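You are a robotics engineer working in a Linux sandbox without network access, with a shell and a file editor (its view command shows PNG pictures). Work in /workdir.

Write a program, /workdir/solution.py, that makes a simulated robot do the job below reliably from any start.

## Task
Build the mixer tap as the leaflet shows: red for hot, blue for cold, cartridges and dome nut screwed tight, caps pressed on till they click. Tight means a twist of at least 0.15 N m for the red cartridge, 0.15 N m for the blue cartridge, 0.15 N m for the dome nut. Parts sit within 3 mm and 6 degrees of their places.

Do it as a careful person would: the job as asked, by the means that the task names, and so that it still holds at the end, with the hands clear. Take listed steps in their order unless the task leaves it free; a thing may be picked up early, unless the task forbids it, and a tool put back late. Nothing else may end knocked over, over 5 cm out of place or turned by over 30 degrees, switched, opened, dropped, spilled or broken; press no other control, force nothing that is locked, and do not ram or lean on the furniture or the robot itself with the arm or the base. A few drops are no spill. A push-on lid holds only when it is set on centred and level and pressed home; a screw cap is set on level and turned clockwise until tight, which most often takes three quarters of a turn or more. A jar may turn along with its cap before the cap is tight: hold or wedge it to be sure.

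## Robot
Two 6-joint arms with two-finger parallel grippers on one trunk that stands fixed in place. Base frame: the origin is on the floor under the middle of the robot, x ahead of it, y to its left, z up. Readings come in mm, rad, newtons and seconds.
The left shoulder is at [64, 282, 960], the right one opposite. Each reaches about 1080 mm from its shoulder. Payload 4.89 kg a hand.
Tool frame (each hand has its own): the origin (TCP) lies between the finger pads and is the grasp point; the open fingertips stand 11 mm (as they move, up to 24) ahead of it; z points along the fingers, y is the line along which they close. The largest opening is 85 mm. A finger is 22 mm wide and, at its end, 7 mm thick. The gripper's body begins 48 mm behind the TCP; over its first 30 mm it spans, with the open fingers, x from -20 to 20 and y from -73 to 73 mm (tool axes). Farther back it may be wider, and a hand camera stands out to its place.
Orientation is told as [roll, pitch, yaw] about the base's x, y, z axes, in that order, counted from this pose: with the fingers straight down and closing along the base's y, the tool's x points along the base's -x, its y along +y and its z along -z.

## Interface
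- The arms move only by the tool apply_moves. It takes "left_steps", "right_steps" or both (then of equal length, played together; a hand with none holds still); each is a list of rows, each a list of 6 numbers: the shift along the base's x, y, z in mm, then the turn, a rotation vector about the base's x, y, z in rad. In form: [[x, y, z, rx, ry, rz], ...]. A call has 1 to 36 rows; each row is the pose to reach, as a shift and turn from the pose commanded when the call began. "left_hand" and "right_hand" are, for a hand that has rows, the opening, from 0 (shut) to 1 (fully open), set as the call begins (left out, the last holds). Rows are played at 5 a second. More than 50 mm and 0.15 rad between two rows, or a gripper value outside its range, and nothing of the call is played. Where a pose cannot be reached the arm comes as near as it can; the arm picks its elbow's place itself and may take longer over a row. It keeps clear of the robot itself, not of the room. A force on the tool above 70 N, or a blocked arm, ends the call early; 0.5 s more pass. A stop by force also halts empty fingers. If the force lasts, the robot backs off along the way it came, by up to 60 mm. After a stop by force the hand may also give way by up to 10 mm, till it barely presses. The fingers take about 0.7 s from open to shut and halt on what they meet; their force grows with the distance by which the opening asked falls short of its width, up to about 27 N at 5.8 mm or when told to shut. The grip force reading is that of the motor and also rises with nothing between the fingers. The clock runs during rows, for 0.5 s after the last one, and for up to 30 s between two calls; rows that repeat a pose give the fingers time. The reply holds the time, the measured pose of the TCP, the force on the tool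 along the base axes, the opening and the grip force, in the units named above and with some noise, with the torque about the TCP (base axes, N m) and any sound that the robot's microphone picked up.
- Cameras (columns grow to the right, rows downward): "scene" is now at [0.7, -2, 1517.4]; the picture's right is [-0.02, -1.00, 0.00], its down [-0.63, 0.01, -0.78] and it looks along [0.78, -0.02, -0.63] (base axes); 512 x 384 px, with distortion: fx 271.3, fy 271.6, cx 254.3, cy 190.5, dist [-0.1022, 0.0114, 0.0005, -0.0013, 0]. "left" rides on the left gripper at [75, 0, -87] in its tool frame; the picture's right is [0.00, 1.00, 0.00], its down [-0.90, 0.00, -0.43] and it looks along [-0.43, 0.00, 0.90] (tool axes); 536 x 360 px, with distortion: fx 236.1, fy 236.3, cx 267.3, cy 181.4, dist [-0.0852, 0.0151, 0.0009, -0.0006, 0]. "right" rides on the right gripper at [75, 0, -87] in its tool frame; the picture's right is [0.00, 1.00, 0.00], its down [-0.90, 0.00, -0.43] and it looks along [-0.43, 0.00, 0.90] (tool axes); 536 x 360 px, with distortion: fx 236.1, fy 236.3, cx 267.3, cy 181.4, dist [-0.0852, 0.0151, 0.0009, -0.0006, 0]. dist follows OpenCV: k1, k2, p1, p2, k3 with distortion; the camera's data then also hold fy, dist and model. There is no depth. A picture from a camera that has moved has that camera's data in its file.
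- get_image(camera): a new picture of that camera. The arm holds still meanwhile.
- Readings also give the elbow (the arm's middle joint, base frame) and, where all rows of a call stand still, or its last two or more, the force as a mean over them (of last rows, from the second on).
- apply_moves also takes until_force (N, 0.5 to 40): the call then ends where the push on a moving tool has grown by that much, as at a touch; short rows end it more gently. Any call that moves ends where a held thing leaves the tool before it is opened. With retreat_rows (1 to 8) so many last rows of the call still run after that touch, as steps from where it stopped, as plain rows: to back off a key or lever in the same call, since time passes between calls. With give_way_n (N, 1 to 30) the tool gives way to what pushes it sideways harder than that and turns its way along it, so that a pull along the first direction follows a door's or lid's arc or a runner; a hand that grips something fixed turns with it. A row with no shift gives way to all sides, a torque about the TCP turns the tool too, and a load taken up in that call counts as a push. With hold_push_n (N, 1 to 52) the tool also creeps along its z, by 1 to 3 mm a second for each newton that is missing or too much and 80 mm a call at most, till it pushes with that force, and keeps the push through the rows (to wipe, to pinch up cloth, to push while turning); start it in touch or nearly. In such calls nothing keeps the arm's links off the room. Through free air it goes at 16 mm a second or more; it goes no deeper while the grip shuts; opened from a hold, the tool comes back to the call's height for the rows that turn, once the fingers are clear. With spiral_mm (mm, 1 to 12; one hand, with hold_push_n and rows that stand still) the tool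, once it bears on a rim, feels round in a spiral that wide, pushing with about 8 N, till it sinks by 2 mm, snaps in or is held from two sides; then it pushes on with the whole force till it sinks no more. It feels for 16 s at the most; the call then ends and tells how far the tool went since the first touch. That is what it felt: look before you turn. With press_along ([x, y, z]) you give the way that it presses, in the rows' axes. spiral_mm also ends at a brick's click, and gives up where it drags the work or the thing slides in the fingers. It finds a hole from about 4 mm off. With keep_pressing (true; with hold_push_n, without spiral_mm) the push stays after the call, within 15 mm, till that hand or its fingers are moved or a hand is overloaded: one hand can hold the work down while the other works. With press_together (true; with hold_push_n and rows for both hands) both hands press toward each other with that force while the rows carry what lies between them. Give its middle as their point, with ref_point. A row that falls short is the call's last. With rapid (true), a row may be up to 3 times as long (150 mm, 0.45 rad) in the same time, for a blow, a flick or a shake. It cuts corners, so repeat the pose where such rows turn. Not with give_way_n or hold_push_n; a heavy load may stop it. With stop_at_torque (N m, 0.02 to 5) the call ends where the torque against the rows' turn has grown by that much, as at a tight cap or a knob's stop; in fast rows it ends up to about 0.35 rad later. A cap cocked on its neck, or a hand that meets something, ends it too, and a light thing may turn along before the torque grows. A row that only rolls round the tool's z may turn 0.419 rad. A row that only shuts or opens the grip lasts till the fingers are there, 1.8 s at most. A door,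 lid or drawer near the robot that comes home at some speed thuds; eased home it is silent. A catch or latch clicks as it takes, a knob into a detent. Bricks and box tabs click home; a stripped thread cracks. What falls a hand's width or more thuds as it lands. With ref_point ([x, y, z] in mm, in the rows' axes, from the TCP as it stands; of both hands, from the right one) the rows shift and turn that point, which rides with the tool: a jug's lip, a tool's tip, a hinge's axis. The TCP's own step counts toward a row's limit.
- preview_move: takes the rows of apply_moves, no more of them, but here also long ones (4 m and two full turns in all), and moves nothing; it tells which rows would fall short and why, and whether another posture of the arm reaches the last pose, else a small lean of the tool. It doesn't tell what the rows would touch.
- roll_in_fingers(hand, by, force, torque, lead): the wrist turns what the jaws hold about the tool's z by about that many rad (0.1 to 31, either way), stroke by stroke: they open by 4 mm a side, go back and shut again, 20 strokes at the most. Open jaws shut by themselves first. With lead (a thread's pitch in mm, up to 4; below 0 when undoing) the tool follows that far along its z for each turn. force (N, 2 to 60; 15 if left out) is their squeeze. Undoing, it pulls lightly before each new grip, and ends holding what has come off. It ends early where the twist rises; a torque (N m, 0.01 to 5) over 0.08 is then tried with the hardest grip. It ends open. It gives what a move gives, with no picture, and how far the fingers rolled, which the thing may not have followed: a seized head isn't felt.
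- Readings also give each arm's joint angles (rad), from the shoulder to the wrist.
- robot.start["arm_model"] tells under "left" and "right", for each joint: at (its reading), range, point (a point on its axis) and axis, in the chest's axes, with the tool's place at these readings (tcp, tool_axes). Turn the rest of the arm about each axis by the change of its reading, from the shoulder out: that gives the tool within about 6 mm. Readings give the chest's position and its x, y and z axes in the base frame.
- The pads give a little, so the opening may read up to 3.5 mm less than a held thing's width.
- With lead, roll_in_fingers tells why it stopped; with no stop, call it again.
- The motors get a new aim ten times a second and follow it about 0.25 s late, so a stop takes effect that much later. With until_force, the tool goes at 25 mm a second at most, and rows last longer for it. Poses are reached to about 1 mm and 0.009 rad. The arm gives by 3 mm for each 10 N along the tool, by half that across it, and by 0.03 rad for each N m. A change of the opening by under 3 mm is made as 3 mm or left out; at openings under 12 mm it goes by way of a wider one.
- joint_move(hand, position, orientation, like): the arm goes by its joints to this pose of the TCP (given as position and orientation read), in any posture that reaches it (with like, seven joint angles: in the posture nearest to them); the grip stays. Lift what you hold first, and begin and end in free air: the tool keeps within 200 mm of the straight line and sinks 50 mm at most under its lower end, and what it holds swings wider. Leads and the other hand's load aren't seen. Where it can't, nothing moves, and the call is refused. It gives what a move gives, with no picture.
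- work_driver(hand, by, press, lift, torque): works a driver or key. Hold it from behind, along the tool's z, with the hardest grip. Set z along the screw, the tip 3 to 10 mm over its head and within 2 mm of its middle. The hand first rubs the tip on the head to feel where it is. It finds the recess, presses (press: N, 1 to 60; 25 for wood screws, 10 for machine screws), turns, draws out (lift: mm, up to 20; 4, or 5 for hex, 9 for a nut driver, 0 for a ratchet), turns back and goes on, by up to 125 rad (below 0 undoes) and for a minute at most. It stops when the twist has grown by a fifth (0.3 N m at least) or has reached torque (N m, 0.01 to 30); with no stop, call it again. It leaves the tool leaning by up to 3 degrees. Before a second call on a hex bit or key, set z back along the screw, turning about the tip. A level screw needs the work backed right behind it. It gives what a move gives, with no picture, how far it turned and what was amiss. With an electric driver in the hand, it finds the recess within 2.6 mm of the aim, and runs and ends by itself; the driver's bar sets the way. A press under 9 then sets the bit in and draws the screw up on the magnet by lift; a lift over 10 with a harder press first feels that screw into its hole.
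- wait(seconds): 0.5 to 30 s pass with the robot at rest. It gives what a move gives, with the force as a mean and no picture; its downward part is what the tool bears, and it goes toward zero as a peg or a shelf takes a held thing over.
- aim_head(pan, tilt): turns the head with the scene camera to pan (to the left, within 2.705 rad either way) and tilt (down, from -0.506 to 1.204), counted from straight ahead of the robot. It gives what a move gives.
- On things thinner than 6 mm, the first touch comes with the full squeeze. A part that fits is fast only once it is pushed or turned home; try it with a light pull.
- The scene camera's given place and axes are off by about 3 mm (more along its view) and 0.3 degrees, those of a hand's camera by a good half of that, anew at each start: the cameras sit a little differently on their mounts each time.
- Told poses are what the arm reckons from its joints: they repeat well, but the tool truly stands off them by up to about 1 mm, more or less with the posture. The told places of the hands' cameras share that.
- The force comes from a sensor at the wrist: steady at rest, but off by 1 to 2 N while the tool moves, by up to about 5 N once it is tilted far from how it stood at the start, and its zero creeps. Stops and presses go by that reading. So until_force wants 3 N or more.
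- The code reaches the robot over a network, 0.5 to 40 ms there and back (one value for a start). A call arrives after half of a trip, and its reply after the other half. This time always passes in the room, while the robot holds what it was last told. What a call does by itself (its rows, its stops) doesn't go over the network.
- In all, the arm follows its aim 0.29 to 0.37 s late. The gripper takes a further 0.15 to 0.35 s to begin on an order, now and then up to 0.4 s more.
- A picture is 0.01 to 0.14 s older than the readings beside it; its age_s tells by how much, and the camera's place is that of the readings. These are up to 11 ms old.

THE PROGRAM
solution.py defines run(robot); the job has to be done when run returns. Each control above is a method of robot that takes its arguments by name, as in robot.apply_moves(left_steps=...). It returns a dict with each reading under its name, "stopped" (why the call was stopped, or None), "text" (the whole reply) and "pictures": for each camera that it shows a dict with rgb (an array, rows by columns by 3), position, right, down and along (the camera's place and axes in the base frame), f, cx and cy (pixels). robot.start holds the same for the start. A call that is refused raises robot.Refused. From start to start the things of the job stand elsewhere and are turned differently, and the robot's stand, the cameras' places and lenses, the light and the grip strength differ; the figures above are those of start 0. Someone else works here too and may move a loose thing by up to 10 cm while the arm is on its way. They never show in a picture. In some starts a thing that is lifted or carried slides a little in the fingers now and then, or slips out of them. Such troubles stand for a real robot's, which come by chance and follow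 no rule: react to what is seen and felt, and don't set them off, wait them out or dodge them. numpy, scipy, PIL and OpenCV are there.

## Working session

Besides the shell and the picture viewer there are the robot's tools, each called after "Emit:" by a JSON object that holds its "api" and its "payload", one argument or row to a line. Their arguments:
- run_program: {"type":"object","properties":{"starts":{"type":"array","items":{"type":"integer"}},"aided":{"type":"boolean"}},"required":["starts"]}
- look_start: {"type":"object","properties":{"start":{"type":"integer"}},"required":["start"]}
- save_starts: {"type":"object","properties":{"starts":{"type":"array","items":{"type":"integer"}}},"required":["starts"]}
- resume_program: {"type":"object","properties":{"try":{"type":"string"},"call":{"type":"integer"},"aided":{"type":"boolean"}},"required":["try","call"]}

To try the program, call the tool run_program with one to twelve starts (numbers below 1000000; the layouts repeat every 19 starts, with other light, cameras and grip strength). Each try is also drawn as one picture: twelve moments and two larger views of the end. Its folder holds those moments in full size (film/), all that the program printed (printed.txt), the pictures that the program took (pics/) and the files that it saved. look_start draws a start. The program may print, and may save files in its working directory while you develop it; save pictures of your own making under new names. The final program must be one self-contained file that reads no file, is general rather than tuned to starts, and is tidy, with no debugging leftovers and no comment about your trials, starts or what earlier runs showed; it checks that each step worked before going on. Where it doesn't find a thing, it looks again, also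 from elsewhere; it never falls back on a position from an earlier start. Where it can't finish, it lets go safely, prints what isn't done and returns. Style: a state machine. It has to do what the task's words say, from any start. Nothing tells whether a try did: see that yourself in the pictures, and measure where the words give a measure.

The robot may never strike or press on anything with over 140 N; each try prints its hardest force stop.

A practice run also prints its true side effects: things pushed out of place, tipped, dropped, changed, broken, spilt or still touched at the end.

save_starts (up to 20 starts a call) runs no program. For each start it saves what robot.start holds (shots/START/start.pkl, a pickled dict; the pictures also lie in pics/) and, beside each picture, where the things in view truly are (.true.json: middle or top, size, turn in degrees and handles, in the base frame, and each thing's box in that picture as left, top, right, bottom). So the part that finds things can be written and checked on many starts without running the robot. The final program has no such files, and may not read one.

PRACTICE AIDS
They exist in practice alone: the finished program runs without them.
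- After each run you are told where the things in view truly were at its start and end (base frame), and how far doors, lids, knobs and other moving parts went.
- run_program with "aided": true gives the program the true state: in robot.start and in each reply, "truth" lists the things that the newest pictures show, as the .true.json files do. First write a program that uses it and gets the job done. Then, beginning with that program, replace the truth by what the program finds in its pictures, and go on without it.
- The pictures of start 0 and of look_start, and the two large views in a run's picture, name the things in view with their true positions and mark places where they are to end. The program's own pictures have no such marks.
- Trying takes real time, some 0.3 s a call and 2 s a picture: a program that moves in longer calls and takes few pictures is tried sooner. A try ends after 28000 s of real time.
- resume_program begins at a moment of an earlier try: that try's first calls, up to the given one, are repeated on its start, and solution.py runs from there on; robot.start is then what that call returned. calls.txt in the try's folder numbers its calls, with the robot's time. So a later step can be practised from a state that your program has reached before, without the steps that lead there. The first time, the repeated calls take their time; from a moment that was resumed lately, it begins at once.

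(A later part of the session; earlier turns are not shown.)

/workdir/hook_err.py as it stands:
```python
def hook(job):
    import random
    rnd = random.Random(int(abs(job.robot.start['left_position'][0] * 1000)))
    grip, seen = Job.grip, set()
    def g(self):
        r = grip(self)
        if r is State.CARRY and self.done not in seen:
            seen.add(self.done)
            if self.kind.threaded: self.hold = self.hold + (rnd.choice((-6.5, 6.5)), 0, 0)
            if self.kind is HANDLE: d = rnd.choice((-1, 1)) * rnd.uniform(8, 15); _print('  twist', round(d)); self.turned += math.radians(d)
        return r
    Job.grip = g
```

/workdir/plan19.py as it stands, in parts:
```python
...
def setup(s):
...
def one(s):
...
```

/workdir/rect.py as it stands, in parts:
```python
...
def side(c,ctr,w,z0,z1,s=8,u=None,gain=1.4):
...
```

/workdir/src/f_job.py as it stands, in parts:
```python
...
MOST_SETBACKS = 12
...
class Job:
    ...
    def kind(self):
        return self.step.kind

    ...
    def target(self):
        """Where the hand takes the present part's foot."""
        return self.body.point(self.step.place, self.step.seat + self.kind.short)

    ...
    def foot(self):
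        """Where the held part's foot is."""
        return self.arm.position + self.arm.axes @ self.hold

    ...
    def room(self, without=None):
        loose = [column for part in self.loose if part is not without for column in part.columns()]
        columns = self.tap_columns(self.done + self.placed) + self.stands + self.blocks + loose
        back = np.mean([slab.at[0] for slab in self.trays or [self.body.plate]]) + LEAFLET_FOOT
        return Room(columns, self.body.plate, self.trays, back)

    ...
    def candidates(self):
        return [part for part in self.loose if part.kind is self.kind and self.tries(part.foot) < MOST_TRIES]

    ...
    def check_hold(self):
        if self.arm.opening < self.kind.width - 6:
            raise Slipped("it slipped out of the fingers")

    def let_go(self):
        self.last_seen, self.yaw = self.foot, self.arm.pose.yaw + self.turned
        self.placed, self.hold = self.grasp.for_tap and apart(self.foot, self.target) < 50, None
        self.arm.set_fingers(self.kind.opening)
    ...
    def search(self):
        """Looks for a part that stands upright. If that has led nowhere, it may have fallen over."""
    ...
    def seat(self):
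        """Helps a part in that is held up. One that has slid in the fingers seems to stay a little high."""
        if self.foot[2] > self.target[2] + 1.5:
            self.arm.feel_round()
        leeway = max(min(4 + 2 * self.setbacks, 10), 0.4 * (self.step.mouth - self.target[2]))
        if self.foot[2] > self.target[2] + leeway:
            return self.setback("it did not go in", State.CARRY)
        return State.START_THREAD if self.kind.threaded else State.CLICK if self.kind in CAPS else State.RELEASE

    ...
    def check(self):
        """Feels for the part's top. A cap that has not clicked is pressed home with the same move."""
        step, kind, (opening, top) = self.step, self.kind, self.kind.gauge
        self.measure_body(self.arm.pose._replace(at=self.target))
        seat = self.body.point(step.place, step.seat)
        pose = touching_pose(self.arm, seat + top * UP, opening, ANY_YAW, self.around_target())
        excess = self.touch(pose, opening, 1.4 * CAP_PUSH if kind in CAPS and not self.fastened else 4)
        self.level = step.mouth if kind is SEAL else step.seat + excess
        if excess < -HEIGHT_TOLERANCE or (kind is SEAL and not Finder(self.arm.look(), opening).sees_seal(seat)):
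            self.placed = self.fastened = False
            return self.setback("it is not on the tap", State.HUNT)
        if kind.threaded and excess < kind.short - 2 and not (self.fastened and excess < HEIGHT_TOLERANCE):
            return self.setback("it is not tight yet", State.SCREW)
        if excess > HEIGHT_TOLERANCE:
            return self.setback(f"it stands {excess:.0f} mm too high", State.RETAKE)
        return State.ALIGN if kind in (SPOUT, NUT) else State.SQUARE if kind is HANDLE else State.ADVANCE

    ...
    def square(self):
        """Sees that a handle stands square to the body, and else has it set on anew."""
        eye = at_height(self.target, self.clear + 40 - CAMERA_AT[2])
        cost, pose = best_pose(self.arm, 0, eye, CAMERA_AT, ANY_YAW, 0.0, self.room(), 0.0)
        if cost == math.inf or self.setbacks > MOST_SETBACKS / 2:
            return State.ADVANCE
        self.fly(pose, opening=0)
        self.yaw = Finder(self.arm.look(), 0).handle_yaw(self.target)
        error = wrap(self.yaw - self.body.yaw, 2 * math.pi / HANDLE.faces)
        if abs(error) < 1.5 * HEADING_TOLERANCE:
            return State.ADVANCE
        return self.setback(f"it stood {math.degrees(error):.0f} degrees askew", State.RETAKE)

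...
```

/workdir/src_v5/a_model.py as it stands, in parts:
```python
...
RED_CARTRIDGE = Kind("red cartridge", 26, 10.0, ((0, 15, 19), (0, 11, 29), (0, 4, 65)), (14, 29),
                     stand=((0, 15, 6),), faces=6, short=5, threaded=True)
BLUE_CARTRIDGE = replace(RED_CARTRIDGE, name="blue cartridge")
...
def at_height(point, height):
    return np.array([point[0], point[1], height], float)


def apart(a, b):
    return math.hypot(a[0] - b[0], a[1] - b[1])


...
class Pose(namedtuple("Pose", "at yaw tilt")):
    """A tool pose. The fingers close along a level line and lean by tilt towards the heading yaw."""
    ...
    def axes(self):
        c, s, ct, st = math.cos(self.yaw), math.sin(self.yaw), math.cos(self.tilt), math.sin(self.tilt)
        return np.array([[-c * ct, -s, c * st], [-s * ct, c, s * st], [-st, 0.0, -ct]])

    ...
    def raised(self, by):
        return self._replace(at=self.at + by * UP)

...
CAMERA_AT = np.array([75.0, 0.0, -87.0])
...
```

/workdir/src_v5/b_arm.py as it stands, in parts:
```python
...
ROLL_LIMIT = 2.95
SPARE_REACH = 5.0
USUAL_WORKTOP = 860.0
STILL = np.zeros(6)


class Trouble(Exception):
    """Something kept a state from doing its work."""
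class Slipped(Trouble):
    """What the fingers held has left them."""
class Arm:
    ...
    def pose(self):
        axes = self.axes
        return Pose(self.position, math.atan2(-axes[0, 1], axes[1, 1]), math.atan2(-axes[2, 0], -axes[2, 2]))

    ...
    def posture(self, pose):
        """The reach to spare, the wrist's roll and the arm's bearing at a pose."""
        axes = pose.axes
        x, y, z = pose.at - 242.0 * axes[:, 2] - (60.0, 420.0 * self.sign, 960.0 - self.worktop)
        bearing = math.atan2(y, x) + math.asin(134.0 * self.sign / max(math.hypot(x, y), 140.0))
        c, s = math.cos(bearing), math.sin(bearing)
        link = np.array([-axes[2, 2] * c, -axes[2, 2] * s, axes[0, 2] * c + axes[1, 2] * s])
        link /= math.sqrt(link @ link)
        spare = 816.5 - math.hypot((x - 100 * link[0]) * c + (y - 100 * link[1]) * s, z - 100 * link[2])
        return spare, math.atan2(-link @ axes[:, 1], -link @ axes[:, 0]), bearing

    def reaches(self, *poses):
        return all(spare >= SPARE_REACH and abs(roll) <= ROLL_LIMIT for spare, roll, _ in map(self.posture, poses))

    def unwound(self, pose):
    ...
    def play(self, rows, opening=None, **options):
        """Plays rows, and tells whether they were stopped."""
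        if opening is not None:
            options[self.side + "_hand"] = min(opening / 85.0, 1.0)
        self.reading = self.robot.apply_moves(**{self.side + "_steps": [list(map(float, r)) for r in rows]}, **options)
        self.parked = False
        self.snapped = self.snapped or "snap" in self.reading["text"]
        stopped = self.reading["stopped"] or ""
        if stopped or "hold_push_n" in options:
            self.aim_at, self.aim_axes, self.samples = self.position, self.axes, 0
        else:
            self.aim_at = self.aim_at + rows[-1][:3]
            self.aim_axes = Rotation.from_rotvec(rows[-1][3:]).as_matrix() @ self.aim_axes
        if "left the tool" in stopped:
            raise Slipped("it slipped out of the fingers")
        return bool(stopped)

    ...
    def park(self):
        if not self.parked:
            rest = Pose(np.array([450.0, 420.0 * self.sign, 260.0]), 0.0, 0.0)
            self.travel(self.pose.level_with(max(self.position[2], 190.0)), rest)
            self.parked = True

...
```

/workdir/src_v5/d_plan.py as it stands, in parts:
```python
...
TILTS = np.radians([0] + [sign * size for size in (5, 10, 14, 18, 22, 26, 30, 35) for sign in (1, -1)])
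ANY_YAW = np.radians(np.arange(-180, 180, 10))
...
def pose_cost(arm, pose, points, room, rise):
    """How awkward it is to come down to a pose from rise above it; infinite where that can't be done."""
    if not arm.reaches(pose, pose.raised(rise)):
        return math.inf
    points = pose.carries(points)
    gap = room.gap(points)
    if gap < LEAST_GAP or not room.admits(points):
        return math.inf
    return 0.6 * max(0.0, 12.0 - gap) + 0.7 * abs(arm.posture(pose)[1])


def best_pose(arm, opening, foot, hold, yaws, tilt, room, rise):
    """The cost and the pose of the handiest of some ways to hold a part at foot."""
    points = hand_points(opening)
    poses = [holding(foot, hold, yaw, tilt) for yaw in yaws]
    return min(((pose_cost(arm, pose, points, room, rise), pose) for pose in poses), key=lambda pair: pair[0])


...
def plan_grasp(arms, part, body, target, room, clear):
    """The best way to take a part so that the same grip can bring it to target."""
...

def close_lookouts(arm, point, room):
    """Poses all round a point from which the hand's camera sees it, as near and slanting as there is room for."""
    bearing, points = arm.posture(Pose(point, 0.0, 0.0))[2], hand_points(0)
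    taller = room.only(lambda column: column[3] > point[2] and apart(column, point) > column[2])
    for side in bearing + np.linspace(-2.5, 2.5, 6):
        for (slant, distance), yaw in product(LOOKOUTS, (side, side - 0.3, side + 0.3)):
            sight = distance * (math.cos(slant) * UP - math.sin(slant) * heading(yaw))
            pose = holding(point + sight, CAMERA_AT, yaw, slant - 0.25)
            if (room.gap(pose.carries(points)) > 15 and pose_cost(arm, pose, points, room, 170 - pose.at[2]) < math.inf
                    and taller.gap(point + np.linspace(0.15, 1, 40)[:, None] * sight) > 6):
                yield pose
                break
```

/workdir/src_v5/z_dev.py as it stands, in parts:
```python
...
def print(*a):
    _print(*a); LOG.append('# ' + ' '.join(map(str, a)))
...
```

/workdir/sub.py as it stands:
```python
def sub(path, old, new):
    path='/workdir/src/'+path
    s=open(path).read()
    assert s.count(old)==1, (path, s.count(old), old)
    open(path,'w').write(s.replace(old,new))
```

```bash
cd /workdir && cat src/c_see.py src/e_parts.py; cat plan19.py
```

```text
# ---------------------------------------------------------------- seeing


def lens_pixels(lens, points):
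    """Where points, given in a camera's axes, fall in its picture."""
    depth = np.maximum(points[..., 2], 1.0)
    x, y = np.clip(points[..., 0] / depth, -1.9, 1.9), np.clip(points[..., 1] / depth, -1.9, 1.9)
    k1, k2, p1, p2, k3 = lens["dist"]
    r2 = x * x + y * y
    gain = 1 + r2 * (k1 + r2 * (k2 + r2 * k3))
    return np.stack([lens["f"] * (x * gain + 2 * p1 * x * y + p2 * (r2 + 2 * x * x)) + lens["cx"],
                     lens["fy"] * (y * gain + p1 * (r2 + 2 * y * y) + 2 * p2 * x * y) + lens["cy"]], -1)


def sampled(picture, pixels, outside):
    """A picture's values at a table of pixels."""
    return cv2.remap(picture, *np.moveaxis(np.float32(pixels), -1, 0), cv2.INTER_LINEAR, borderValue=(outside,) * 4)


class View:
    """A picture, with its camera's place corrected by mount (a shift in mm, a turn in mrad), its colours by gains."""

    def __init__(self, picture, worktop, mount=np.zeros(6), gains=np.ones(3)):
        self.picture = picture
        self.rgb = np.float32(picture["rgb"] * gains)
        axes = np.array([picture["right"], picture["down"], picture["along"]], float).T
        self.eye = np.array(picture["position"], float) - worktop * UP + axes @ mount[:3]
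        self.axes = axes @ Rotation.from_rotvec(mount[3:] * 1e-3).as_matrix()

    def project(self, points):
        return lens_pixels(self.picture, (points - self.eye) @ self.axes)

    def colours(self, points):
        """The colours seen at a table of points; not a number outside the picture."""
        return sampled(self.rgb, self.project(points), np.nan)


def level_grid(centre, half, step):
    ticks = np.arange(-half, half + step / 2, step)
    return np.stack([*np.meshgrid(ticks, ticks, indexing="ij"), np.zeros((len(ticks), len(ticks)))], -1) + centre


def peaks(score, size, least, most):
    """The indices of a table's highest local maxima, best first."""
    found = np.argwhere((score == ndimage.maximum_filter(score, size)) & (score > least))
    return [tuple(index) for index in sorted(found, key=lambda index: -score[tuple(index)])[:most]]


def redness(rgb):
    return (rgb[..., 0] - rgb[..., 1:].max(-1)) / (rgb.sum(-1) + 20)


def blueness(rgb):
    return (rgb[..., 2] - rgb[..., :2].max(-1)) / (rgb.sum(-1) + 20)


def greenness(rgb):
    return (rgb[..., 1] - rgb[..., 0]) / (rgb.sum(-1) + 20)


BENCH_MIDDLE = np.array([750.0, 0.0, 0.0])
BENCH_HALF = 700.0
PLATE_TINT = np.array([0.93, 1.0, 1.05])


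def plate_colours(view, body):
    """The colours on the bare middle of the plate."""
    spots = [[body.point(along, PLATE_TOP, front) for along in range(-40, 41, 8)] for front in (55, 65, 75, 85)]
    return view.colours(np.array(spots)).reshape(-1, 3)


def colour_gains(views, body):
    """The gains that take a camera's colour cast out of its pictures of the plate."""
    plate = np.nanmedian(np.vstack([plate_colours(view, body) for view in views]), axis=0)
    return PLATE_TINT * plate[1] / plate


def find_body(view):
    """Roughly finds the body by the red and the blue dot on its plain, dark plate."""
    grid = level_grid(at_height(BENCH_MIDDLE, DOT_HEIGHT), BENCH_HALF, 2.0)
    rgb = np.nan_to_num(view.colours(grid))
    tints = [ndimage.gaussian_filter(tint(rgb), 2.5) for tint in (redness, blueness)]
    best, best_score = None, 0.0
    for red in peaks(tints[0], 11, 0.05, 25):
        for blue in peaks(tints[1], 11, 0.05, 12):
            span = grid[blue] - grid[red]
            misfit = abs(np.linalg.norm(span) - (COLD - HOT))
            if misfit > 15:
                continue
            yaw = math.atan2(span[1], span[0])
            body = Body(*(grid[red] + span / 2 + DOT_TO_AXIS * heading(yaw + math.pi / 2))[:2], yaw)
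            plate = plate_colours(view, body)
            grey = plate.sum(1) + 20
            plain = np.median(np.ptp(plate, axis=1) / grey) + np.median(np.abs(grey / np.median(grey) - 1))
            score = min(tints[0][red], tints[1][blue], 0.15) + 0.15 - plain - 0.004 * misfit
            if score > best_score and np.median(grey) < 330:
                best, best_score = body, score
    return best


def dot_pixel(view, guess, tint):
    """The middle of one of the plate's dots in a picture; None unless it is seen whole."""
    centre = guess
    for half in (26, 16, 16):
        grid = level_grid(centre, half, 0.25)
        rgb = view.colours(grid)
        shade = np.nan_to_num(tint(rgb))
        core = shade > 0.6 * np.percentile(shade, 95)
        labels, count = ndimage.label(core)
        if not count or np.percentile(shade, 95) < 0.08:
            return None
        core = labels == 1 + np.argmax(np.bincount(labels.ravel())[1:])
        centre = grid[core].mean(0)
    radius = np.linalg.norm(grid - centre, axis=-1)
    if np.isnan(rgb[radius < 15]).any():
        return None
    plate, paint = np.median(rgb[(radius > 13) & (radius < 15)], axis=0), np.median(rgb[radius < 8], axis=0)
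    chroma = paint - plate - (paint - plate) @ plate / (plate @ plate) * plate
    share = np.nan_to_num((rgb - plate) @ chroma / (chroma @ chroma))
    weight = np.clip(2 * share - 0.5, 0, 1) * (radius < 14)
    centre = (grid * weight[..., None]).sum((0, 1)) / weight.sum()
    spread = np.linalg.eigvalsh(np.cov((grid - centre)[..., :2].reshape(-1, 2).T, aweights=weight.ravel()))
    sizes = 4 * np.sqrt(spread)
    return view.project(centre) if abs(sizes.mean() - DOT_SIZE) < 3 and np.ptp(sizes) < 1.0 else None


def dot_pixels(view, body):
    """Both dots in a picture, looked for where the body is believed to be and then everywhere."""
    for search in (False, True):
        guess = find_body(view) if search else body
        if guess is not None:
            pixels = [dot_pixel(view, dot, tint) for dot, tint in zip(guess.dots(), (redness, blueness))]
            if all(pixel is not None for pixel in pixels):
                return np.array(pixels)
    return None


def body_in_place(view, body):
    """Whether a dot is seen where it is believed to be, and none elsewhere."""
    pixels = [dot_pixel(view, dot, tint) for dot, tint in zip(body.dots(), (redness, blueness))]
    errors = [np.linalg.norm(pixel - view.project(dot)) for pixel, dot in zip(pixels, body.dots()) if pixel is not None]
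    return max(errors, default=math.inf) < 1.2


def fit_body(view, pixels, body):
    """The body's pose that explains its dots in one picture."""
    def misfit(x):
        return np.r_[(view.project(Body(*x[:3]).dots() + x[3] * UP) - pixels).ravel(), 0.1 * x[3]]
    fit = least_squares(misfit, np.r_[body, 0.0], x_scale=(1, 1, 0.01, 1))
    return Body(*fit.x[:3]) if np.abs(fit.fun).max() < 0.8 else None


def fit_mount(shots, body, worktop, worktop_doubt):
    """A hand camera's mount, the body's pose and the worktop's height from several pictures of the dots."""
    def misfit(x):
        seen = [View(picture, x[9], x[:6]).project(Body(*x[6:9]).dots()) - pixels for picture, pixels in shots]
        return np.r_[np.ravel(seen), 0.15 * x[:6] / (1.5, 1.5, 2.5, 4, 4, 4), 0.15 * (x[9] - worktop) / worktop_doubt]
    fit = least_squares(misfit, np.r_[np.zeros(6), body, worktop], x_scale="jac")
    return fit.x[:6], Body(*fit.x[6:9]), fit.x[9], np.abs(fit.fun).max()


def find_trays(view):
    """Roughly finds the green and the blue-green tray."""
    grid = level_grid(at_height(BENCH_MIDDLE, TRAY_FLOOR), BENCH_HALF, 5.0)
    rgb = np.nan_to_num(view.colours(grid))
    green = greenness(rgb) > 0.08
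    labels, count = ndimage.label(ndimage.binary_opening(ndimage.binary_fill_holes(green), iterations=2))
    patches = [grid[labels == label + 1] for label in range(count)]
    return [Slab(at_height((patch.min(0) + patch.max(0)) / 2, TRAY_FLOOR), math.pi / 2, TRAY_LENGTH, TRAY_DEPTH)
            for patch in patches if len(patch) > 500 and patch[:, 0].min() < 900]


def fit_tray(view, tray):
    """The tray's pose, near a guess, at which its rim best parts green from the worktop."""
    for half, step in ((24, 3), (3, 0.5)):
        shifts, best = level_grid(np.zeros(3), half, step).reshape(-1, 1, 3), (-math.inf, tray)
        for yaw in tray.yaw + np.arange(-half, half + 0.1, step) / 200:
            turned = tray._replace(yaw=yaw)
            inner, outer = (np.clip(greenness(view.colours(turned.outline(inset) + shifts)), 0, 0.08)
                            for inset in (step + 1, -step - 1))
            scores = np.nansum(inner - outer, axis=1)
            if scores.max() > best[0]:
                best = scores.max(), turned._replace(at=tray.at + shifts[scores.argmax(), 0])
        tray = best[1]
    return tray

# ---------------------------------------------------------------- finding parts


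ROUND, FAR_HALF, FAR, NEAR = (0.0, math.pi), (0.0, math.pi / 2), (0.0, 1.4), (math.pi, 1.4)
ZOOM = 3
SIGHT = 230.0

# An edge that a part shows: a level circle or polygon, or only its arc on the far or the near side. From the ends of
# a far arc the edge may run down the part's flanks.
Rim = namedtuple("Rim", "radius height arc sides flanks", defaults=(ROUND, 0, 0))
# How a part looks: its edges, circles on it with a test of their colour, and the least edge score of a match.
Looks = namedtuple("Looks", "rims paints least")


def lift(rgb, ground):
    return np.log((rgb.sum(-1) + 20) / (ground.sum(-1) + 20))


def is_red(rgb, ground):
    return redness(rgb) > 0.16


def is_blue(rgb, ground):
    return blueness(rgb) > 0.08


def is_grey(rgb, ground, tint=0.11):
    return (np.ptp(rgb, axis=-1) < tint * (rgb.sum(-1) + 20)) & (greenness(rgb) < 0.055)


def is_greyish(rgb, ground):
    return is_grey(rgb, ground, 0.18)


def is_mirror(rgb, ground):
    return is_grey(rgb, ground) & (lift(rgb, ground) > 0.0) & (np.ptp(lift(rgb, ground), axis=-1)[:, None] > 0.3)


def is_shaded(rgb, ground):
    return lift(rgb, ground) < 0.1


def is_black(rgb, ground):
    return is_grey(rgb, ground) & (lift(rgb, ground) < -0.2)


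def is_white(rgb, ground):
    return is_grey(rgb, ground) & (lift(rgb, ground) > 0.3)


def is_cream(rgb, ground):
    return (np.abs(blueness(rgb) + 0.062) < 0.032) & (np.abs(redness(rgb) - 0.015) < 0.025) & (lift(rgb, ground) > 0.15)


CARTRIDGE_RIMS = (Rim(4.0, 64.0, FAR_HALF, flanks=30), Rim(10.7, 27.5, FAR_HALF, flanks=7), Rim(10.5, 19.0, NEAR),
                  Rim(13.0, 10.5, NEAR, 6))
HANDLE_RIMS = (Rim(4.7, 22.2), Rim(20.3, 20.7, FAR, 8), Rim(22.4, 10.7, NEAR, 8))
CAP_RIMS = (Rim(9.7, 10.8), Rim(9.3, 0.0, NEAR))

# Where two kinds match at one place, the earlier one is taken.
LOOKS = {
    RED_CARTRIDGE: Looks(CARTRIDGE_RIMS, {Rim(8, 28): is_red}, 0.25),
    BLUE_CARTRIDGE: Looks(CARTRIDGE_RIMS, {Rim(8, 28): is_blue}, 0.25),
    HANDLE: Looks(HANDLE_RIMS, {Rim(12, 21): is_cream}, 0.42),
    RING: Looks((Rim(17.9, 4.7, FAR), Rim(17.6, -0.3, NEAR), Rim(10.6, 5.0)), {Rim(14, 5): is_white}, 0.42),
    COVER: Looks((Rim(5.2, 28.0), Rim(19.8, 26.5)), {Rim(12, 27): is_grey}, 0.42),
    SPOUT: Looks((Rim(17.6, 36.0), Rim(11.8, 36.0)), {Rim(14.5, 36): is_greyish}, 0.24),
    RED_CAP: Looks(CAP_RIMS, {Rim(5, 12): is_red}, 0.32),
    BLUE_CAP: Looks(CAP_RIMS, {Rim(5, 12): is_blue}, 0.32),
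    SEAL: Looks((Rim(4.3, 8.3), Rim(9.3, 7.3, FAR), Rim(9.5, 1.7, NEAR)), {Rim(7, 8): is_black}, 0.36),
    NUT: Looks((Rim(12.8, 17.7, FAR), Rim(14.3, 14.8)), {Rim(7, 20): is_mirror, Rim(16, 6, NEAR): is_shaded}, 0.24),
}


def face_height(kind):
    return next(iter(LOOKS[kind].paints)).height


def rim_points(rim, feet, yaws, eye, count):
    """Points along a rim for each of some feet and yaws."""
    middle, half = rim.arc
    away = np.arctan2(feet[:, 1] - eye[1], feet[:, 0] - eye[0])[:, None]
    shares = np.linspace(-1, 1, int(count * half / math.pi), endpoint=rim.arc != ROUND) * (2 if rim.flanks else 1)
    angles, heights = away + middle + half * shares.clip(-1, 1), rim.height - rim.flanks * (abs(shares) - 1).clip(0)
    radii = rim.radius / (np.cos(wrap(angles - np.reshape(yaws, (-1, 1)), 2 * math.pi / rim.sides)) if rim.sides else 1)
    return feet[:, None] + np.stack([radii * np.cos(angles), radii * np.sin(angles), 0 * angles + heights], -1)


def tube_lines(foot, yaws, eye):
    """The two outlines of the spout's arm for each of some yaws."""
    offsets = np.linspace(35, 110, 16)[:, None]
    ways = np.array([heading(yaw) for yaw in yaws])[:, None] + TUBE_SLOPE * UP
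    axis = foot + UP + offsets * ways
    across = np.cross(axis - eye, ways)
    across *= TUBE_RADIUS / np.linalg.norm(across, axis=-1, keepdims=True)
    return [axis + across, axis - across]


class Finder:
    """Matches the parts' edges and paints against a hand camera's picture, leaving out the hand and some columns."""

    def __init__(self, view, opening, columns=()):
        self.view = view
        self.bright = 1.9 * np.percentile(view.rgb.sum(-1), 35)
        tone = np.log(cv2.resize(view.rgb, None, fx=ZOOM, fy=ZOOM, interpolation=cv2.INTER_CUBIC).clip(0) + 15)
        tone = cv2.GaussianBlur(tone, (0, 0), 0.75 * ZOOM)
        dx, dy = (cv2.Sobel(tone, -1, *order, scale=ZOOM / 8) for order in ((1, 0), (0, 1)))
        free = np.ones(tone.shape[:2], np.float32)
        hidden = [lens_pixels(view.picture, (piece - CAMERA_AT) @ CAMERA_AXES) for piece in hand_pieces(opening)]
        hidden += [view.project(np.array([(x, y, z) + radius * heading(a) for a in np.arange(0, 6.2, 0.4)
                                          for z in (TRAY_FLOOR, top)])) for x, y, radius, top in columns]
        for corners in hidden:
            cv2.fillConvexPoly(free, cv2.convexHull(np.int32(corners * ZOOM + 1)), 0)
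        free[[0, -1]], free[:, [0, -1]] = 0, 0
        self.slopes = np.dstack([(dx * dx).mean(-1), (dx * dy).mean(-1), (dy * dy).mean(-1), free]) * free[..., None]

    def at(self, pixels):
        column, row = np.moveaxis((pixels * ZOOM + ZOOM / 2).astype(int), -1, 0)
        return self.slopes[row.clip(0, self.slopes.shape[0] - 1), column.clip(0, self.slopes.shape[1] - 1)]

    def shows(self, points):
        return self.at(self.view.project(points))[..., 3] > 0

    def agreement(self, pixels, tangents, faint=0.1):
        """How well the picture's edges follow the tangents at rows of pixels: near 0 for chance, and 1 at best."""
        xx, xy, yy, free = np.moveaxis(self.at(pixels), -1, 0)
        tx, ty = np.moveaxis(tangents, -1, 0)
        along = np.abs(xx * tx * tx + 2 * xy * tx * ty + yy * ty * ty) / (tx * tx + ty * ty + 1e-9)
        along, across = np.sqrt(along), np.sqrt(np.abs(xx + yy - along))
        return ((across - along) / (across + along + faint)).mean(-1) / np.maximum(free.mean(-1), 0.6)

    def edge_score(self, lines):
        scores = [self.agreement(pixels, np.gradient(pixels, axis=-2)) for pixels in map(self.view.project, lines)]
        return 0.7 * np.mean(scores, axis=0) + 0.3 * np.min(scores, axis=0)

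    def score(self, kind, feet, yaws=None, count=48):
        """The edge score of a part at each of some feet; without yaws its polygons count as circles."""
        rims = [rim._replace(radius=rim.radius * 1.04, sides=0) if rim.sides and yaws is None else rim
                for rim in LOOKS[kind].rims]
        return self.edge_score([rim_points(rim, feet, yaws, self.view.eye, count) for rim in rims])

    def colours(self, rim, feet):
        pixels = self.view.project(rim_points(rim, feet, 0.0, self.view.eye, round(12 * math.pi / rim.arc[1])))
        column, row = np.moveaxis((pixels + 0.5).astype(int), -1, 0)
        height, width, _ = self.view.rgb.shape
        return self.view.rgb[row.clip(0, height - 1), column.clip(0, width - 1)].astype(float)

    def ground(self, kind, feet):
        return self.colours(Rim(kind.width / 2 + 9, 0), feet)

    def painted(self, kind, feet, share):
        """Whether a part at each of some feet would have its colours, and no white appliance under it."""
        ground = np.median(self.ground(kind, feet), axis=1, keepdims=True)
        shares = [test(self.colours(rim, feet), ground).mean(-1) for rim, test in LOOKS[kind].paints.items()]
        return (np.min(shares, axis=0) > share) & ~(is_grey(ground, None) & (ground.sum(-1) > self.bright))[:, 0]

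    def best_yaw(self, kind, foot):
        """The yaw that fits a part at foot best, and its score."""
        if kind is SPOUT:
            yaws = np.radians(np.arange(0, 360, 0.5))
            scores = self.edge_score(tube_lines(foot, yaws, self.view.eye))
        else:
            yaws = np.radians(np.arange(0, 360 / kind.faces))
            scores = self.score(kind, np.tile(foot, (len(yaws), 1)), yaws, 96)
        return yaws[np.argmax(scores)], scores.max()

    def refine(self, kind, foot, reach):
        """The best match for a part within reach of foot."""
        yaw = None
        for half, step in ((reach, 1.0), (1.2, 0.2)):
            feet = level_grid(foot, half, step).reshape(-1, 3)
            scores = self.score(kind, feet, yaw)
            foot = feet[np.argmax(scores)]
            yaw = self.best_yaw(kind, foot)[0] if kind.faces else 0.0
        return Part(kind, foot, yaw, scores.max())

    def matches(self, kind, centre, half, least, share=0.6):
        """The matches for a kind of part around centre, best first."""
        grid = level_grid(centre, half, 2.0)
        feet, scores = grid.reshape(-1, 3), np.zeros(grid.shape[:2])
        tried = np.flatnonzero(self.shows(feet + face_height(kind) * UP))
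        tried = tried[self.painted(kind, feet[tried], share)]
        scores.flat[tried] = self.score(kind, feet[tried], count=24)
        found = [self.refine(kind, grid[index], 2.0) for index in peaks(scores, 7, 0.5 * least, 12)]
        found = [part for part in found if part.score > least and self.painted(kind, part.foot[None], share)[0]]
        return sorted(found, key=lambda part: -part.score)

    def grounded(self, part, body):
        """The match, moved along the line of sight to the height of what it stands on."""
        kind, feet = part.kind, part.foot[None]
        if body.plate.inset(part.foot) > 0:
            height = PLATE_TOP
        elif np.mean(greenness(self.ground(kind, feet)) > 0.03) > 0.3:
            on_stand = kind is RING and np.median(greenness(self.colours(Rim(4, 5), feet))) < 0.03
            height = kind.rest if on_stand else TRAY_FLOOR
        else:
            height = 0.0
        if height == part.foot[2]:
            return part
        sight = part.foot + face_height(kind) * UP - self.view.eye
        return self.refine(kind, part.foot + sight * (height - part.foot[2]) / sight[2], 2.0)

    def parts(self, body):
        """All loose parts in sight."""
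        found = []
        for kind, looks in LOOKS.items():
            for part in self.matches(kind, at_height(self.view.eye, kind.rest), SIGHT, looks.least):
                part = self.grounded(part, body)
                taken = body.columns() + [column for other in found for column in other.columns()]
                painted_on = kind in CAPS and min(apart(part.foot, dot) for dot in body.dots()) < 8
                armless = kind is SPOUT and self.best_yaw(kind, part.foot)[1] < looks.least
                occupied = any(apart(part.foot, column) < column[2] + kind.width / 4 for column in taken)
                part.score -= 0.0 if self.would_show(part) else 0.1
                if part.score > looks.least and not (painted_on or armless or occupied):
                    found.append(part)
        return found

    def would_show(self, part):
        """Whether a part's place lies in plain sight."""
        outline = [part.foot + 0.8 * part.kind.width * heading(a) + height * UP
                   for a in np.arange(0, 6.2, 0.5) for height in (0, face_height(part.kind))]
        return apart(part.foot, self.view.eye) < 0.7 * SIGHT and self.shows(np.array(outline)).all()

    def find_again(self, part, reach):
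        """The match for a known part near its place, or None."""
        kind, least = part.kind, 0.7 * LOOKS[part.kind].least
        for seen in self.matches(kind, part.foot, reach, least, 0.3):
            if kind is SPOUT and self.best_yaw(kind, seen.foot)[1] < LOOKS[kind].least:
                seen.yaw = part.yaw
            return seen
        return None

    def handle_yaw(self, foot):
        """The yaw of a handle that is seen from straight above, by its outline."""
        feet, outline = level_grid(foot, 2.0, 0.4).reshape(-1, 3), HANDLE_RIMS[-1]._replace(arc=ROUND)
        return max(np.radians(np.arange(0, 360 / HANDLE.faces, 0.5)),
                   key=lambda yaw: self.edge_score([rim_points(outline, feet, yaw, self.view.eye, 128)]).max())

    def sees_seal(self, foot):
        """Whether a valve's bore shows rubber rather than brass."""
        return np.median(blueness(self.colours(Rim(7, 8, FAR), foot[None]))) > -0.17
from ld import *
exec(src('abcdef'))
import pickle,sys
from multiprocessing import Pool
KINDS = {k.name: k for k in (SEAL, RED_CARTRIDGE, BLUE_CARTRIDGE, COVER, HANDLE, RED_CAP, BLUE_CAP, RING, SPOUT, NUT)}
if len(sys.argv)>1: LEAFLET_FOOT=float(sys.argv[1])
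def truth_parts(truth):
    out = []
    for t in truth or []:
        if t['name'] in KINDS:
            k = KINDS[t['name']]; y = math.radians(t.get('yaw', 0)); p = at_height(t['centre'], t['foot_top_z'][0] - 860)
            if k is SPOUT: y -= math.pi / 2; p -= 66 * heading(y); p[2] += 1
            if abs(p[2] - k.rest) < 2: p[2] = k.rest
            out.append(Part(k, p, y))
    return out
class R: pass
def setup(s):
    r=R(); r.start=pickle.load(open(f'/workdir/shots/{s}/start.pkl','rb'))
    job=Job(r); job.body=find_body(View(r.start['pictures']['scene'],860))
    t=json.load(open(glob.glob(f'/workdir/shots/{s}/pics/*scene*.true.json')[0])); T= t if isinstance(t,list) else t['things']
    job.loose=truth_parts(T)
    g=np.mean([p.foot for p in job.loose if p.kind in (RED_CARTRIDGE,BLUE_CARTRIDGE)],0); t=min((p.foot for p in job.loose if p.kind is RING),key=lambda f:f[1])+[5,-11,0]
    job.trays=[Slab(at_height(c,4),math.pi/2,TRAY_LENGTH,TRAY_DEPTH) for c in (g,t)]
    job.stands=[c for p in job.loose for c in p.columns(p.kind.stand)]
    return job
def one(s):
    job=setup(s); out=[]
    for i in range(14):
        job.done=i
        g=min((plan_grasp(job.arms,p,job.body,job.target,job.room(p),job.clear) for p in job.candidates()),key=lambda g:g.cost)
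        o=f"{g.arm.side[0]}{math.degrees(g.pose.tilt):.0f}" if g.arm else 'NONE'
        job.loose.remove(g.part); job.placed=True
        if job.kind.threaded:
            st=plan_strokes(job.arms,g.arm,job.kind,job.target,job.around_target()); o+=f"[{st.arm and st.arm.side[0]}{math.degrees(st.tilt):.0f},{st.first-st.last:.1f}]"; arm=st.arm
        else: arm=g.arm
        try: touching_pose(arm,job.body.point(job.step.place,job.step.seat+job.kind.gauge[1]),job.kind.gauge[0],ANY_YAW,job.around_target())
        except Exception: o+='!TOUCH'
        job.placed=False; out.append(o)
    return f"{s:2} "+' '.join(out)
if __name__=='__main__':
    with Pool(2) as P: print('\n'.join(P.map(one,range(19))))
```

```bash
cd /workdir && python - <<'E'
import glob,re
for f in sorted(glob.glob('runs/0[23]*/log.txt')):
    L=open(f).read().split('\n')
    for i,l in enumerate(L):
        if re.match(r'== seat (2|3|13) ',l):
            off=L[i+1].strip(); sp=L[i+2] if 'spiral' in L[i+2] else ''
            if sp or '031' in f:
                nxt=next((m for m in L[i:] if m.startswith(('# ','== advance'))),'')
                t0=re.search(r' t([\d.]+)',L[i-1]); t1=re.search(r' t([\d.]+)',sp)
                print(f.split('/')[1],l[8:14],off,'HELD' if 'held from' in sp else ('none '+re.sub(r'.* w[\d.]+ ','',sp)[:60] if sp else '-'),re.findall(r'touch: (\[.*?\])',sp), round(float(t1[1])-float(t0[1]),1) if t0 and t1 else '', nxt[:60])
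E
```

```text
022_start21 2 red  [0.1 0.6 2.8] none  ['the left tool went since the first touch: [0.1, -0.7, -0. ['[0.1, -0.7, -0.9]'] 17.3 == advance 2 red cartridge
022_start22 3 blue [-0.4 -1.   2.1] HELD ['[0.4, -0.9, 0.1]'] 6.0 == advance 3 blue cartridge
022_start32 3 blue [-0.2  0.8  4.8] HELD ['[-1.0, -0.2, 0.0]'] 5.8 == advance 3 blue cartridge
022_start32 13 dom [0.7 0.4 2.4] HELD ['[0.2, 0.9, 0.1]'] 5.6 == advance 13 dome nut
024_start39 13 dom [0.7 0.3 2.9] none  ['the right tool went since the first touch: [-0.9, -0.2, 0 ['[-0.9, -0.2, 0.0]'] 17.5 # Step 14, dome nut: it slipped out of the fingers
024_start40 3 blue [-0.1  0.4  2.3] HELD ['[-0.4, -0.2, -0.3]'] 6.5 #    DONE blue cartridge 1 ([-1.0, 1.0, 0.0], 0)
024_start40 13 dom [ 0.2 -0.1  2.6] none  ['the right tool went since the first touch: [-0.3, 0.8, -0 ['[-0.3, 0.8, -0.2]'] 17.2 # Step 14, dome nut: it slipped out of the fingers
024_start41 13 dom [-0.1  0.2  2.4] HELD ['[1.8, 0.6, -2.7]'] 6.3 #    DONE dome nut 2 ([-1.0, -1.0, 1.0], 0)
025_start44 2 red  [-0.5 -1.1  2.6] HELD ['[0.0, 0.0, -0.1]'] 5.3 == advance 2 red cartridge
025_start52 13 dom [1.8 1.4 3.1] none  ['the right tool went since the first touch: [-0.3, -0.1, - ['[-0.3, -0.1, -0.7]'] 17.3 == advance 13 dome nut
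028_start75 3 blue [0.4 0.6 1.5] none  ['the left tool went since the first touch: [-0.4, 1.9, -1. ['[-0.4, 1.9, -1.0]'] 17.2 # Step 4, blue cartridge: it is not tight yet
031_start68 2 red  [ 0.5 -0.3  1.3] - []  # Step 3, red cartridge: it does not stand in its thread
031_start68 2 red  [ 0.2 -0.8 -1.3] - []  == advance 2 red cartridge
031_start68 3 blue [ 0.1 -0.4  1.4] - []  # Step 4, blue cartridge: it does not stand in its thread
031_start68 3 blue [ 0.  -0.8 -1. ] - []  == advance 3 blue cartridge
031_start68 13 dom [-0.1 -0.3  2.8] HELD ['[4.9, 1.0, -3.0]'] 10.8 == advance 13 dome nut
031_start70 2 red  [ 0.5 -0.2  6.3] HELD ['[4.7, -2.5, -2.7]'] 9.2 == advance 2 red cartridge
031_start70 3 blue [ 0.3 -0.1  0. ] - []  # Step 4, blue cartridge: the fingers met something on the w
031_start70 3 blue [-0.5 -0.  -0.9] - []  == advance 3 blue cartridge
031_start70 13 dom [ 0.1 -0.   2.1] HELD ['[-4.1, -1.7, -3.1]'] 10.2 == advance 13 dome nut
031_start72 2 red  [1.  0.  0.3] - []  # Step 3, red cartridge: it does not stand in its thread
031_start75 2 red  [ 0.1 -0.   1. ] - []  # Step 3, red cartridge: it does not stand in its thread
031_start76 2 red  [ 0.  -0.6  1.5] HELD ['[-4.4, 3.7, -2.6]'] 10.8 == advance 2 red cartridge
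031_start76 3 blue [-0.1  0.2  6.5] HELD ['[4.5, 2.1, -2.8]'] 8.3 == advance 3 blue cartridge
031_start76 13 dom [ 0.1 -0.   2.7] HELD ['[4.7, 2.1, -2.9]'] 12.1 == advance 13 dome nut
031_start78 2 red  [ 0.4 -0.4  1.5] - []  == advance 2 red cartridge
031_start78 3 blue [-0.2  0.6  1.6] HELD ['[3.8, 1.6, -2.6]'] 9.6 == advance 3 blue cartridge
031_start78 13 dom [-0.2 -0.4  2.6] none  ['the right tool went since the first touch: [1.2, -5.8, -1 ['[1.2, -5.8, -1.3]'] 17.3 # Step 14, dome nut: it does not stand in its thread
```

```bash
cd /workdir && python - <<'E'
import glob,re,collections
D=collections.defaultdict(list)
for f in sorted(glob.glob('runs/02[2-9]*/log.txt')+glob.glob('runs/030*/log.txt')):
    L=open(f).read().split('\n')
    for i,l in enumerate(L):
        m=re.match(r'== seat (\d+) (.*)',l)
        if m:
            z=float(L[i+1].strip(' []').split()[-1]); D[m[2].replace('red ','').replace('blue ','')].append(z)
for k,v in D.items(): 
    v=sorted(v); print(k,len(v),[v[int(q*(len(v)-1))] for q in (0,.05,.25,.5,.75,.85,.9,.95,1)])
print(sorted(D['cartridge'])); print(sorted(D['dome nut']))
E
```

```text
rubber seal 89 [-0.9, -0.4, -0.1, -0.0, 0.3, 0.4, 0.5, 0.6, 0.9]
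cartridge 92 [-1.4, -1.2, -1.1, -1.0, -0.8, -0.8, -0.6, 1.5, 4.8]
chrome cover 88 [-0.5, -0.3, -0.1, -0.0, 0.2, 0.3, 0.4, 4.0, 29.8]
tap handle 106 [-0.4, -0.2, -0.1, 0.1, 0.2, 0.6, 18.9, 27.0, 30.5]
handle cap 85 [-1.9, -1.6, -1.2, 2.2, 2.9, 3.1, 3.1, 3.3, 4.1]
glide ring 86 [-1.4, -0.6, -0.2, 0.1, 1.6, 41.6, 42.5, 42.7, 43.7]
swivel spout 45 [-0.2, -0.1, 0.1, 0.3, 19.3, 30.2, 38.0, 38.8, 39.6]
dome nut 43 [-0.2, -0.1, 0.2, 0.4, 0.5, 0.8, 1.2, 2.4, 3.1]
[-1.4, -1.4, -1.3, -1.3, -1.2, -1.2, -1.2, -1.2, -1.2, -1.2, -1.2, -1.2, -1.2, -1.2, -1.2, -1.2, -1.1, -1.1, -1.1, -1.1, -1.1, -1.1, -1.1, -1.1, -1.1, -1.1, -1.1, -1.0, -1.0, -1.0, -1.0, -1.0, -1.0, -1.0, -1.0, -1.0, -1.0, -1.0, -1.0, -1.0, -1.0, -1.0, -1.0, -1.0, -1.0, -1.0, -1.0, -0.9, -0.9, -0.9, -0.9, -0.9, -0.9, -0.9, -0.9, -0.9, -0.9, -0.9, -0.9, -0.9, -0.9, -0.9, -0.9, -0.9, -0.8, -0.8, -0.8, -0.8, -0.8, -0.8, -0.8, -0.8, -0.8, -0.8, -0.8, -0.8, -0.8, -0.8, -0.7, -0.6, -0.6, -0.6, -0.5, -0.4, -0.1, 0.4, 1.5, 2.1, 2.3, 2.6, 2.8, 4.8]
[-0.2, -0.1, -0.1, 0.0, 0.0, 0.1, 0.1, 0.1, 0.1, 0.2, 0.2, 0.2, 0.2, 0.2, 0.2, 0.2, 0.2, 0.3, 0.3, 0.3, 0.3, 0.4, 0.4, 0.4, 0.4, 0.4, 0.4, 0.4, 0.4, 0.4, 0.4, 0.5, 0.6, 0.6, 0.8, 0.8, 1.0, 1.2, 2.4, 2.4, 2.6, 2.9, 3.1]
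```

```bash
cd /workdir && cp -r src src_v6 && python - <<'E'
from sub import sub
sub('a_model.py','stand=((0, 15, 6),), faces=6, short=5, threaded=True)','stand=((0, 15, 6),), faces=6, short=4, threaded=True)')
sub('b_arm.py','''SPARE_REACH = 5.0
''','''SPARE_REACH = 5.0
HAND_LENGTH = 242.0
LEFT_REST = np.array([450.0, 420.0, 260.0])
''')
sub('b_arm.py','x, y, z = pose.at - 242.0 * axes[:, 2]','x, y, z = pose.at - HAND_LENGTH * axes[:, 2]')
sub('b_arm.py','''    def reaches(self, *poses):
        return all(spare >= SPARE_REACH and abs(roll) <= ROLL_LIMIT for spare, roll, _ in map(self.posture, poses))
''','''    def reaches(self, pose):
        """Whether a pose lies within reach, with the wrist clear of where the other hand rests."""
        spare, roll, _ = self.posture(pose)
        return (spare >= SPARE_REACH and abs(roll) <= ROLL_LIMIT
                and apart(pose.at - HAND_LENGTH * pose.axes[:, 2], LEFT_REST * (1, -self.sign, 1)) > 140)
''')
sub('b_arm.py','''        stopped = self.reading["stopped"] or ""
        if stopped or "hold_push_n" in options:
''','''        stopped, fell_short = self.reading["stopped"] or "", "out of reach" in self.reading["text"]
        if stopped or fell_short or "hold_push_n" in options:
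''')
sub('b_arm.py','''            raise Slipped("it slipped out of the fingers")
        return bool(stopped)
''','''            raise Slipped("it slipped out of the fingers")
        if fell_short:
            raise Trouble(f"the {self.side} hand can't get there")
        return bool(stopped)
''')
sub('b_arm.py','''            rest = Pose(np.array([450.0, 420.0 * self.sign, 260.0]), 0.0, 0.0)
''','''            rest = Pose(LEFT_REST * (1, self.sign, 1), 0.0, 0.0)
''')
sub('d_plan.py','if not arm.reaches(pose, pose.raised(rise)):','if not (arm.reaches(pose) and arm.reaches(pose.raised(rise))):')
sub('f_job.py','''        if self.foot[2] > self.target[2] + 1.5:
''','''        if self.foot[2] > self.target[2] + (0.8 if self.kind.threaded else 1.5):
''')
sub('f_job.py','excess < kind.short - 2 and not','excess < kind.short - 1 and not')
E
grep -n "reaches(" src/*.py
cat > t_sq.py <<'E'
exec(open('plan19.py').read().split("def one(s)")[0])
for s in range(19):
    job=setup(s); out=[]
    for i in range(8):
        job.done=i
        g=min((plan_grasp(job.arms,p,job.body,job.target,job.room(p),job.clear) for p in job.candidates()),key=lambda g:g.cost)
        job.loose.remove(g.part)
        if i>=6:
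            job.placed=True
            eye = at_height(job.target, job.clear + 40 - CAMERA_AT[2])
            for arm in job.arms:
                ok=[round(math.degrees(t)) for t in TILTS[:11] if best_pose(arm,0,eye,CAMERA_AT,ANY_YAW,t,job.room(),0.0)[0]<math.inf]
                out.append(f"{'*' if arm is g.arm else ' '}{arm.side[0]}{ok[:2]}")
            job.placed=False
    print(s,np.round(job.body,1),*out)
E
export OMP_NUM_THREADS=1 OPENBLAS_NUM_THREADS=1; python t_sq.py
```

```text
src/b_arm.py:71:    def reaches(self, pose):
src/d_plan.py:25:    if not (arm.reaches(pose) and arm.reaches(pose.raised(rise))):
src/d_plan.py:127:        if (farthest < body.x + 120 and arm.reaches(pose) and sees_dots(pose, body, riding, room)
0 [ 7.988e+02 -3.700e+01 -1.000e-01] *l[0, 5]  r[0, 5]  l[0, -5] *r[0, 5]
1 [795.9 -13.9  -1.7] *l[0, 5]  r[0, 5] *l[0, 5]  r[0, 5]
2 [ 680.2 -104.9   -3.1] *l[0, 5]  r[0, 5] *l[0, 5]  r[0, 5]
3 [794.1  78.1  -1.5] *l[0, 5]  r[0, -5] *l[0, 5]  r[0, 5]
4 [ 790.1 -116.1   -1.6] *l[0, 5]  r[0, 5]  l[-5, -10] *r[0, 5]
5 [758.1 -62.9  -1.5] *l[0, 5]  r[0, 5]  l[0, 5] *r[0, 5]
6 [790.1  -8.3  -1.6] *l[0, 5]  r[0, 5] *l[0, 5]  r[0, 5]
7 [ 647.8 -167.9    0. ] *l[0, 5]  r[0, 5]  l[0, 5] *r[0, 5]
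8 [659.4  37.1  -0. ] *l[0, 5]  r[0, 5] *l[0, 5]  r[0, 5]
9 [748.1  19.1  -1.5] *l[0, 5]  r[0, 5] *l[0, 5]  r[0, 5]
10 [779.1 -13.6  -1.5] *l[0, 5]  r[0, 5] *l[0, 5]  r[0, 5]
11 [705.9 -13.   -1.5] *l[0, 5]  r[0, 5] *l[0, 5]  r[0, 5]
12 [762.  -67.6  -1.6] *l[0, 5]  r[0, 5]  l[0, 5] *r[0, 5]
13 [847.  -31.8  -1.6] *l[0, 5]  r[0, 5]  l[-5, -10] *r[0, 5]
14 [834.1  32.9  -1.6] *l[0, 5]  r[-5, -10] *l[0, 5]  r[0, 5]
15 [732.1 -83.9   3. ] *l[0, 5]  r[0, 5] *l[0, 5]  r[0, 5]
16 [814.  -62.5  -1.6] *l[0, 5]  r[0, 5] *l[0, -5]  r[0, 5]
17 [ 784.8 -119.7   -1.7] *l[0, 5]  r[0, 5]  l[-5, -10] *r[0, 5]
18 [843.  -17.8  -1.6] *l[0, 5]  r[0, -5] *l[0, -5]  r[0, 5]
```

```bash
cd /workdir && python - <<'E'
from sub import sub
sub('f_job.py','''        eye = at_height(self.target, self.clear + 40 - CAMERA_AT[2])
        cost, pose = best_pose(self.arm, 0, eye, CAMERA_AT, ANY_YAW, 0.0, self.room(), 0.0)
        if cost == math.inf or self.setbacks > MOST_SETBACKS / 2:
''','''        pose = plumb_lookout(self.arm, at_height(self.target, self.clear + 130), self.room())
        if pose is None or self.setbacks > MOST_SETBACKS / 2:
''')
sub('d_plan.py','''def close_lookouts(arm, point, room):
''','''def plumb_lookout(arm, eye, room):
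    """A pose that brings the hand's camera to eye with a clear look straight down; None where there is none."""
    options = (best_pose(arm, 0, eye, CAMERA_AT, ANY_YAW, tilt, room, 0.0) for tilt in np.radians((0, -5, -10, -14)))
    return next((pose for cost, pose in options if cost < math.inf), None)


def close_lookouts(arm, point, room):
''')
E
export OMP_NUM_THREADS=1 OPENBLAS_NUM_THREADS=1; python plan19.py; ./build.sh dev 0 hook_err.py
```

```text
 0 r0 r10 l0[l0,5.8] r10[r5,2.3] r0 l14 l0 r14 r0 r10 r0 r0 r0 r0[r0,5.8]
 1 l0 r0 l0[l0,5.8] l5[r0,5.8] l0 l5 l0 l5 r5 r0 r0 r0 r0 r0[r0,5.8]
 2 l0 r0 l5[l0,5.8] r0[r0,5.8] l0 r0 l0 l0 r0 r0 r0 r0 r0 r0[r0,5.8]
 3 l0 r0 l0[l0,5.8] l0[l0,5.8] l0 l0 l0 l0 l10 l0 l0 r14 r5 r5[l0,5.8]
 4 r0 r0 l0[l0,5.8] r0[r0,5.8] l0 r5 l0 r0 r0 r0 r0 r0 r0 r0[r0,5.8]
 5 r0 r0 l0[l0,5.8] r5[r0,5.8] r0 l10 l0 r5 r0 r0 r0 r0 r0 r0[r0,5.8]
 6 l0 r0 l0[l0,5.8] l5[r0,5.8] l0 l5 l0 l5 r5 r0 r0 r0 r0 r0[r0,5.8]
 7 r0 r0 r0[r0,5.8] r0[r0,5.8] l0 r0 l0 r0 r0 r0 r0 r0 r5 r0[r0,5.8]
 8 r0 l0 l0[l0,5.8] l0[l0,5.8] r0 l0 l0 l0 r0 r0 r0 r0 r0 r0[r0,5.8]
 9 r0 r0 l0[l0,5.8] l0[l0,5.8] r0 l0 l0 l0 r0 r0 r0 r0 r0 r0[r0,5.8]
10 r0 r0 l0[l0,5.8] l5[l0,5.8] r0 l5 l0 l5 r0 r0 r0 r0 r0 r0[r0,5.8]
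11 l0 r0 l0[l0,5.8] l0[l0,5.8] l0 l0 l0 l0 r0 r0 r0 r0 r0 r0[r0,5.8]
12 r0 r0 l0[l0,5.8] r5[r0,5.8] r0 l10 l0 r5 r0 r0 r0 r0 r0 r0[r0,5.8]
13 l5 r0 l5[l0,5.8] r14[r0,5.8] l5 l18 l5 r14 r10 r0 r5 r10 r5 r5[r5,2.6]
14 l0 r0 l0[l0,5.8] l10[r0,5.8] l0 r10 l0 l10 r18 r0 r10 r18 r10 r10[l0,5.8]
15 r0 r0 l10[r0,5.8] l0[l0,5.8] r0 l0 l10 l0 r0 r0 r0 r0 r0 r0[r0,5.8]
16 r5 r0 l0[l0,5.8] r10[r0,5.8] l0 r0 l0 l14 r5 r0 r0 r0 r0 r0[r0,5.8]
17 r0 r0 l5[l0,5.8] r0[r0,5.8] r0 r5 l0 r0 r0 r0 r0 r0 r0 r0[r0,5.8]
18 l5 r0 l0[l0,5.8] l14[r0,5.8] l0 l14 l0 l14 r14 r0 r5 r10 r5 r5[r5,2.4]
```

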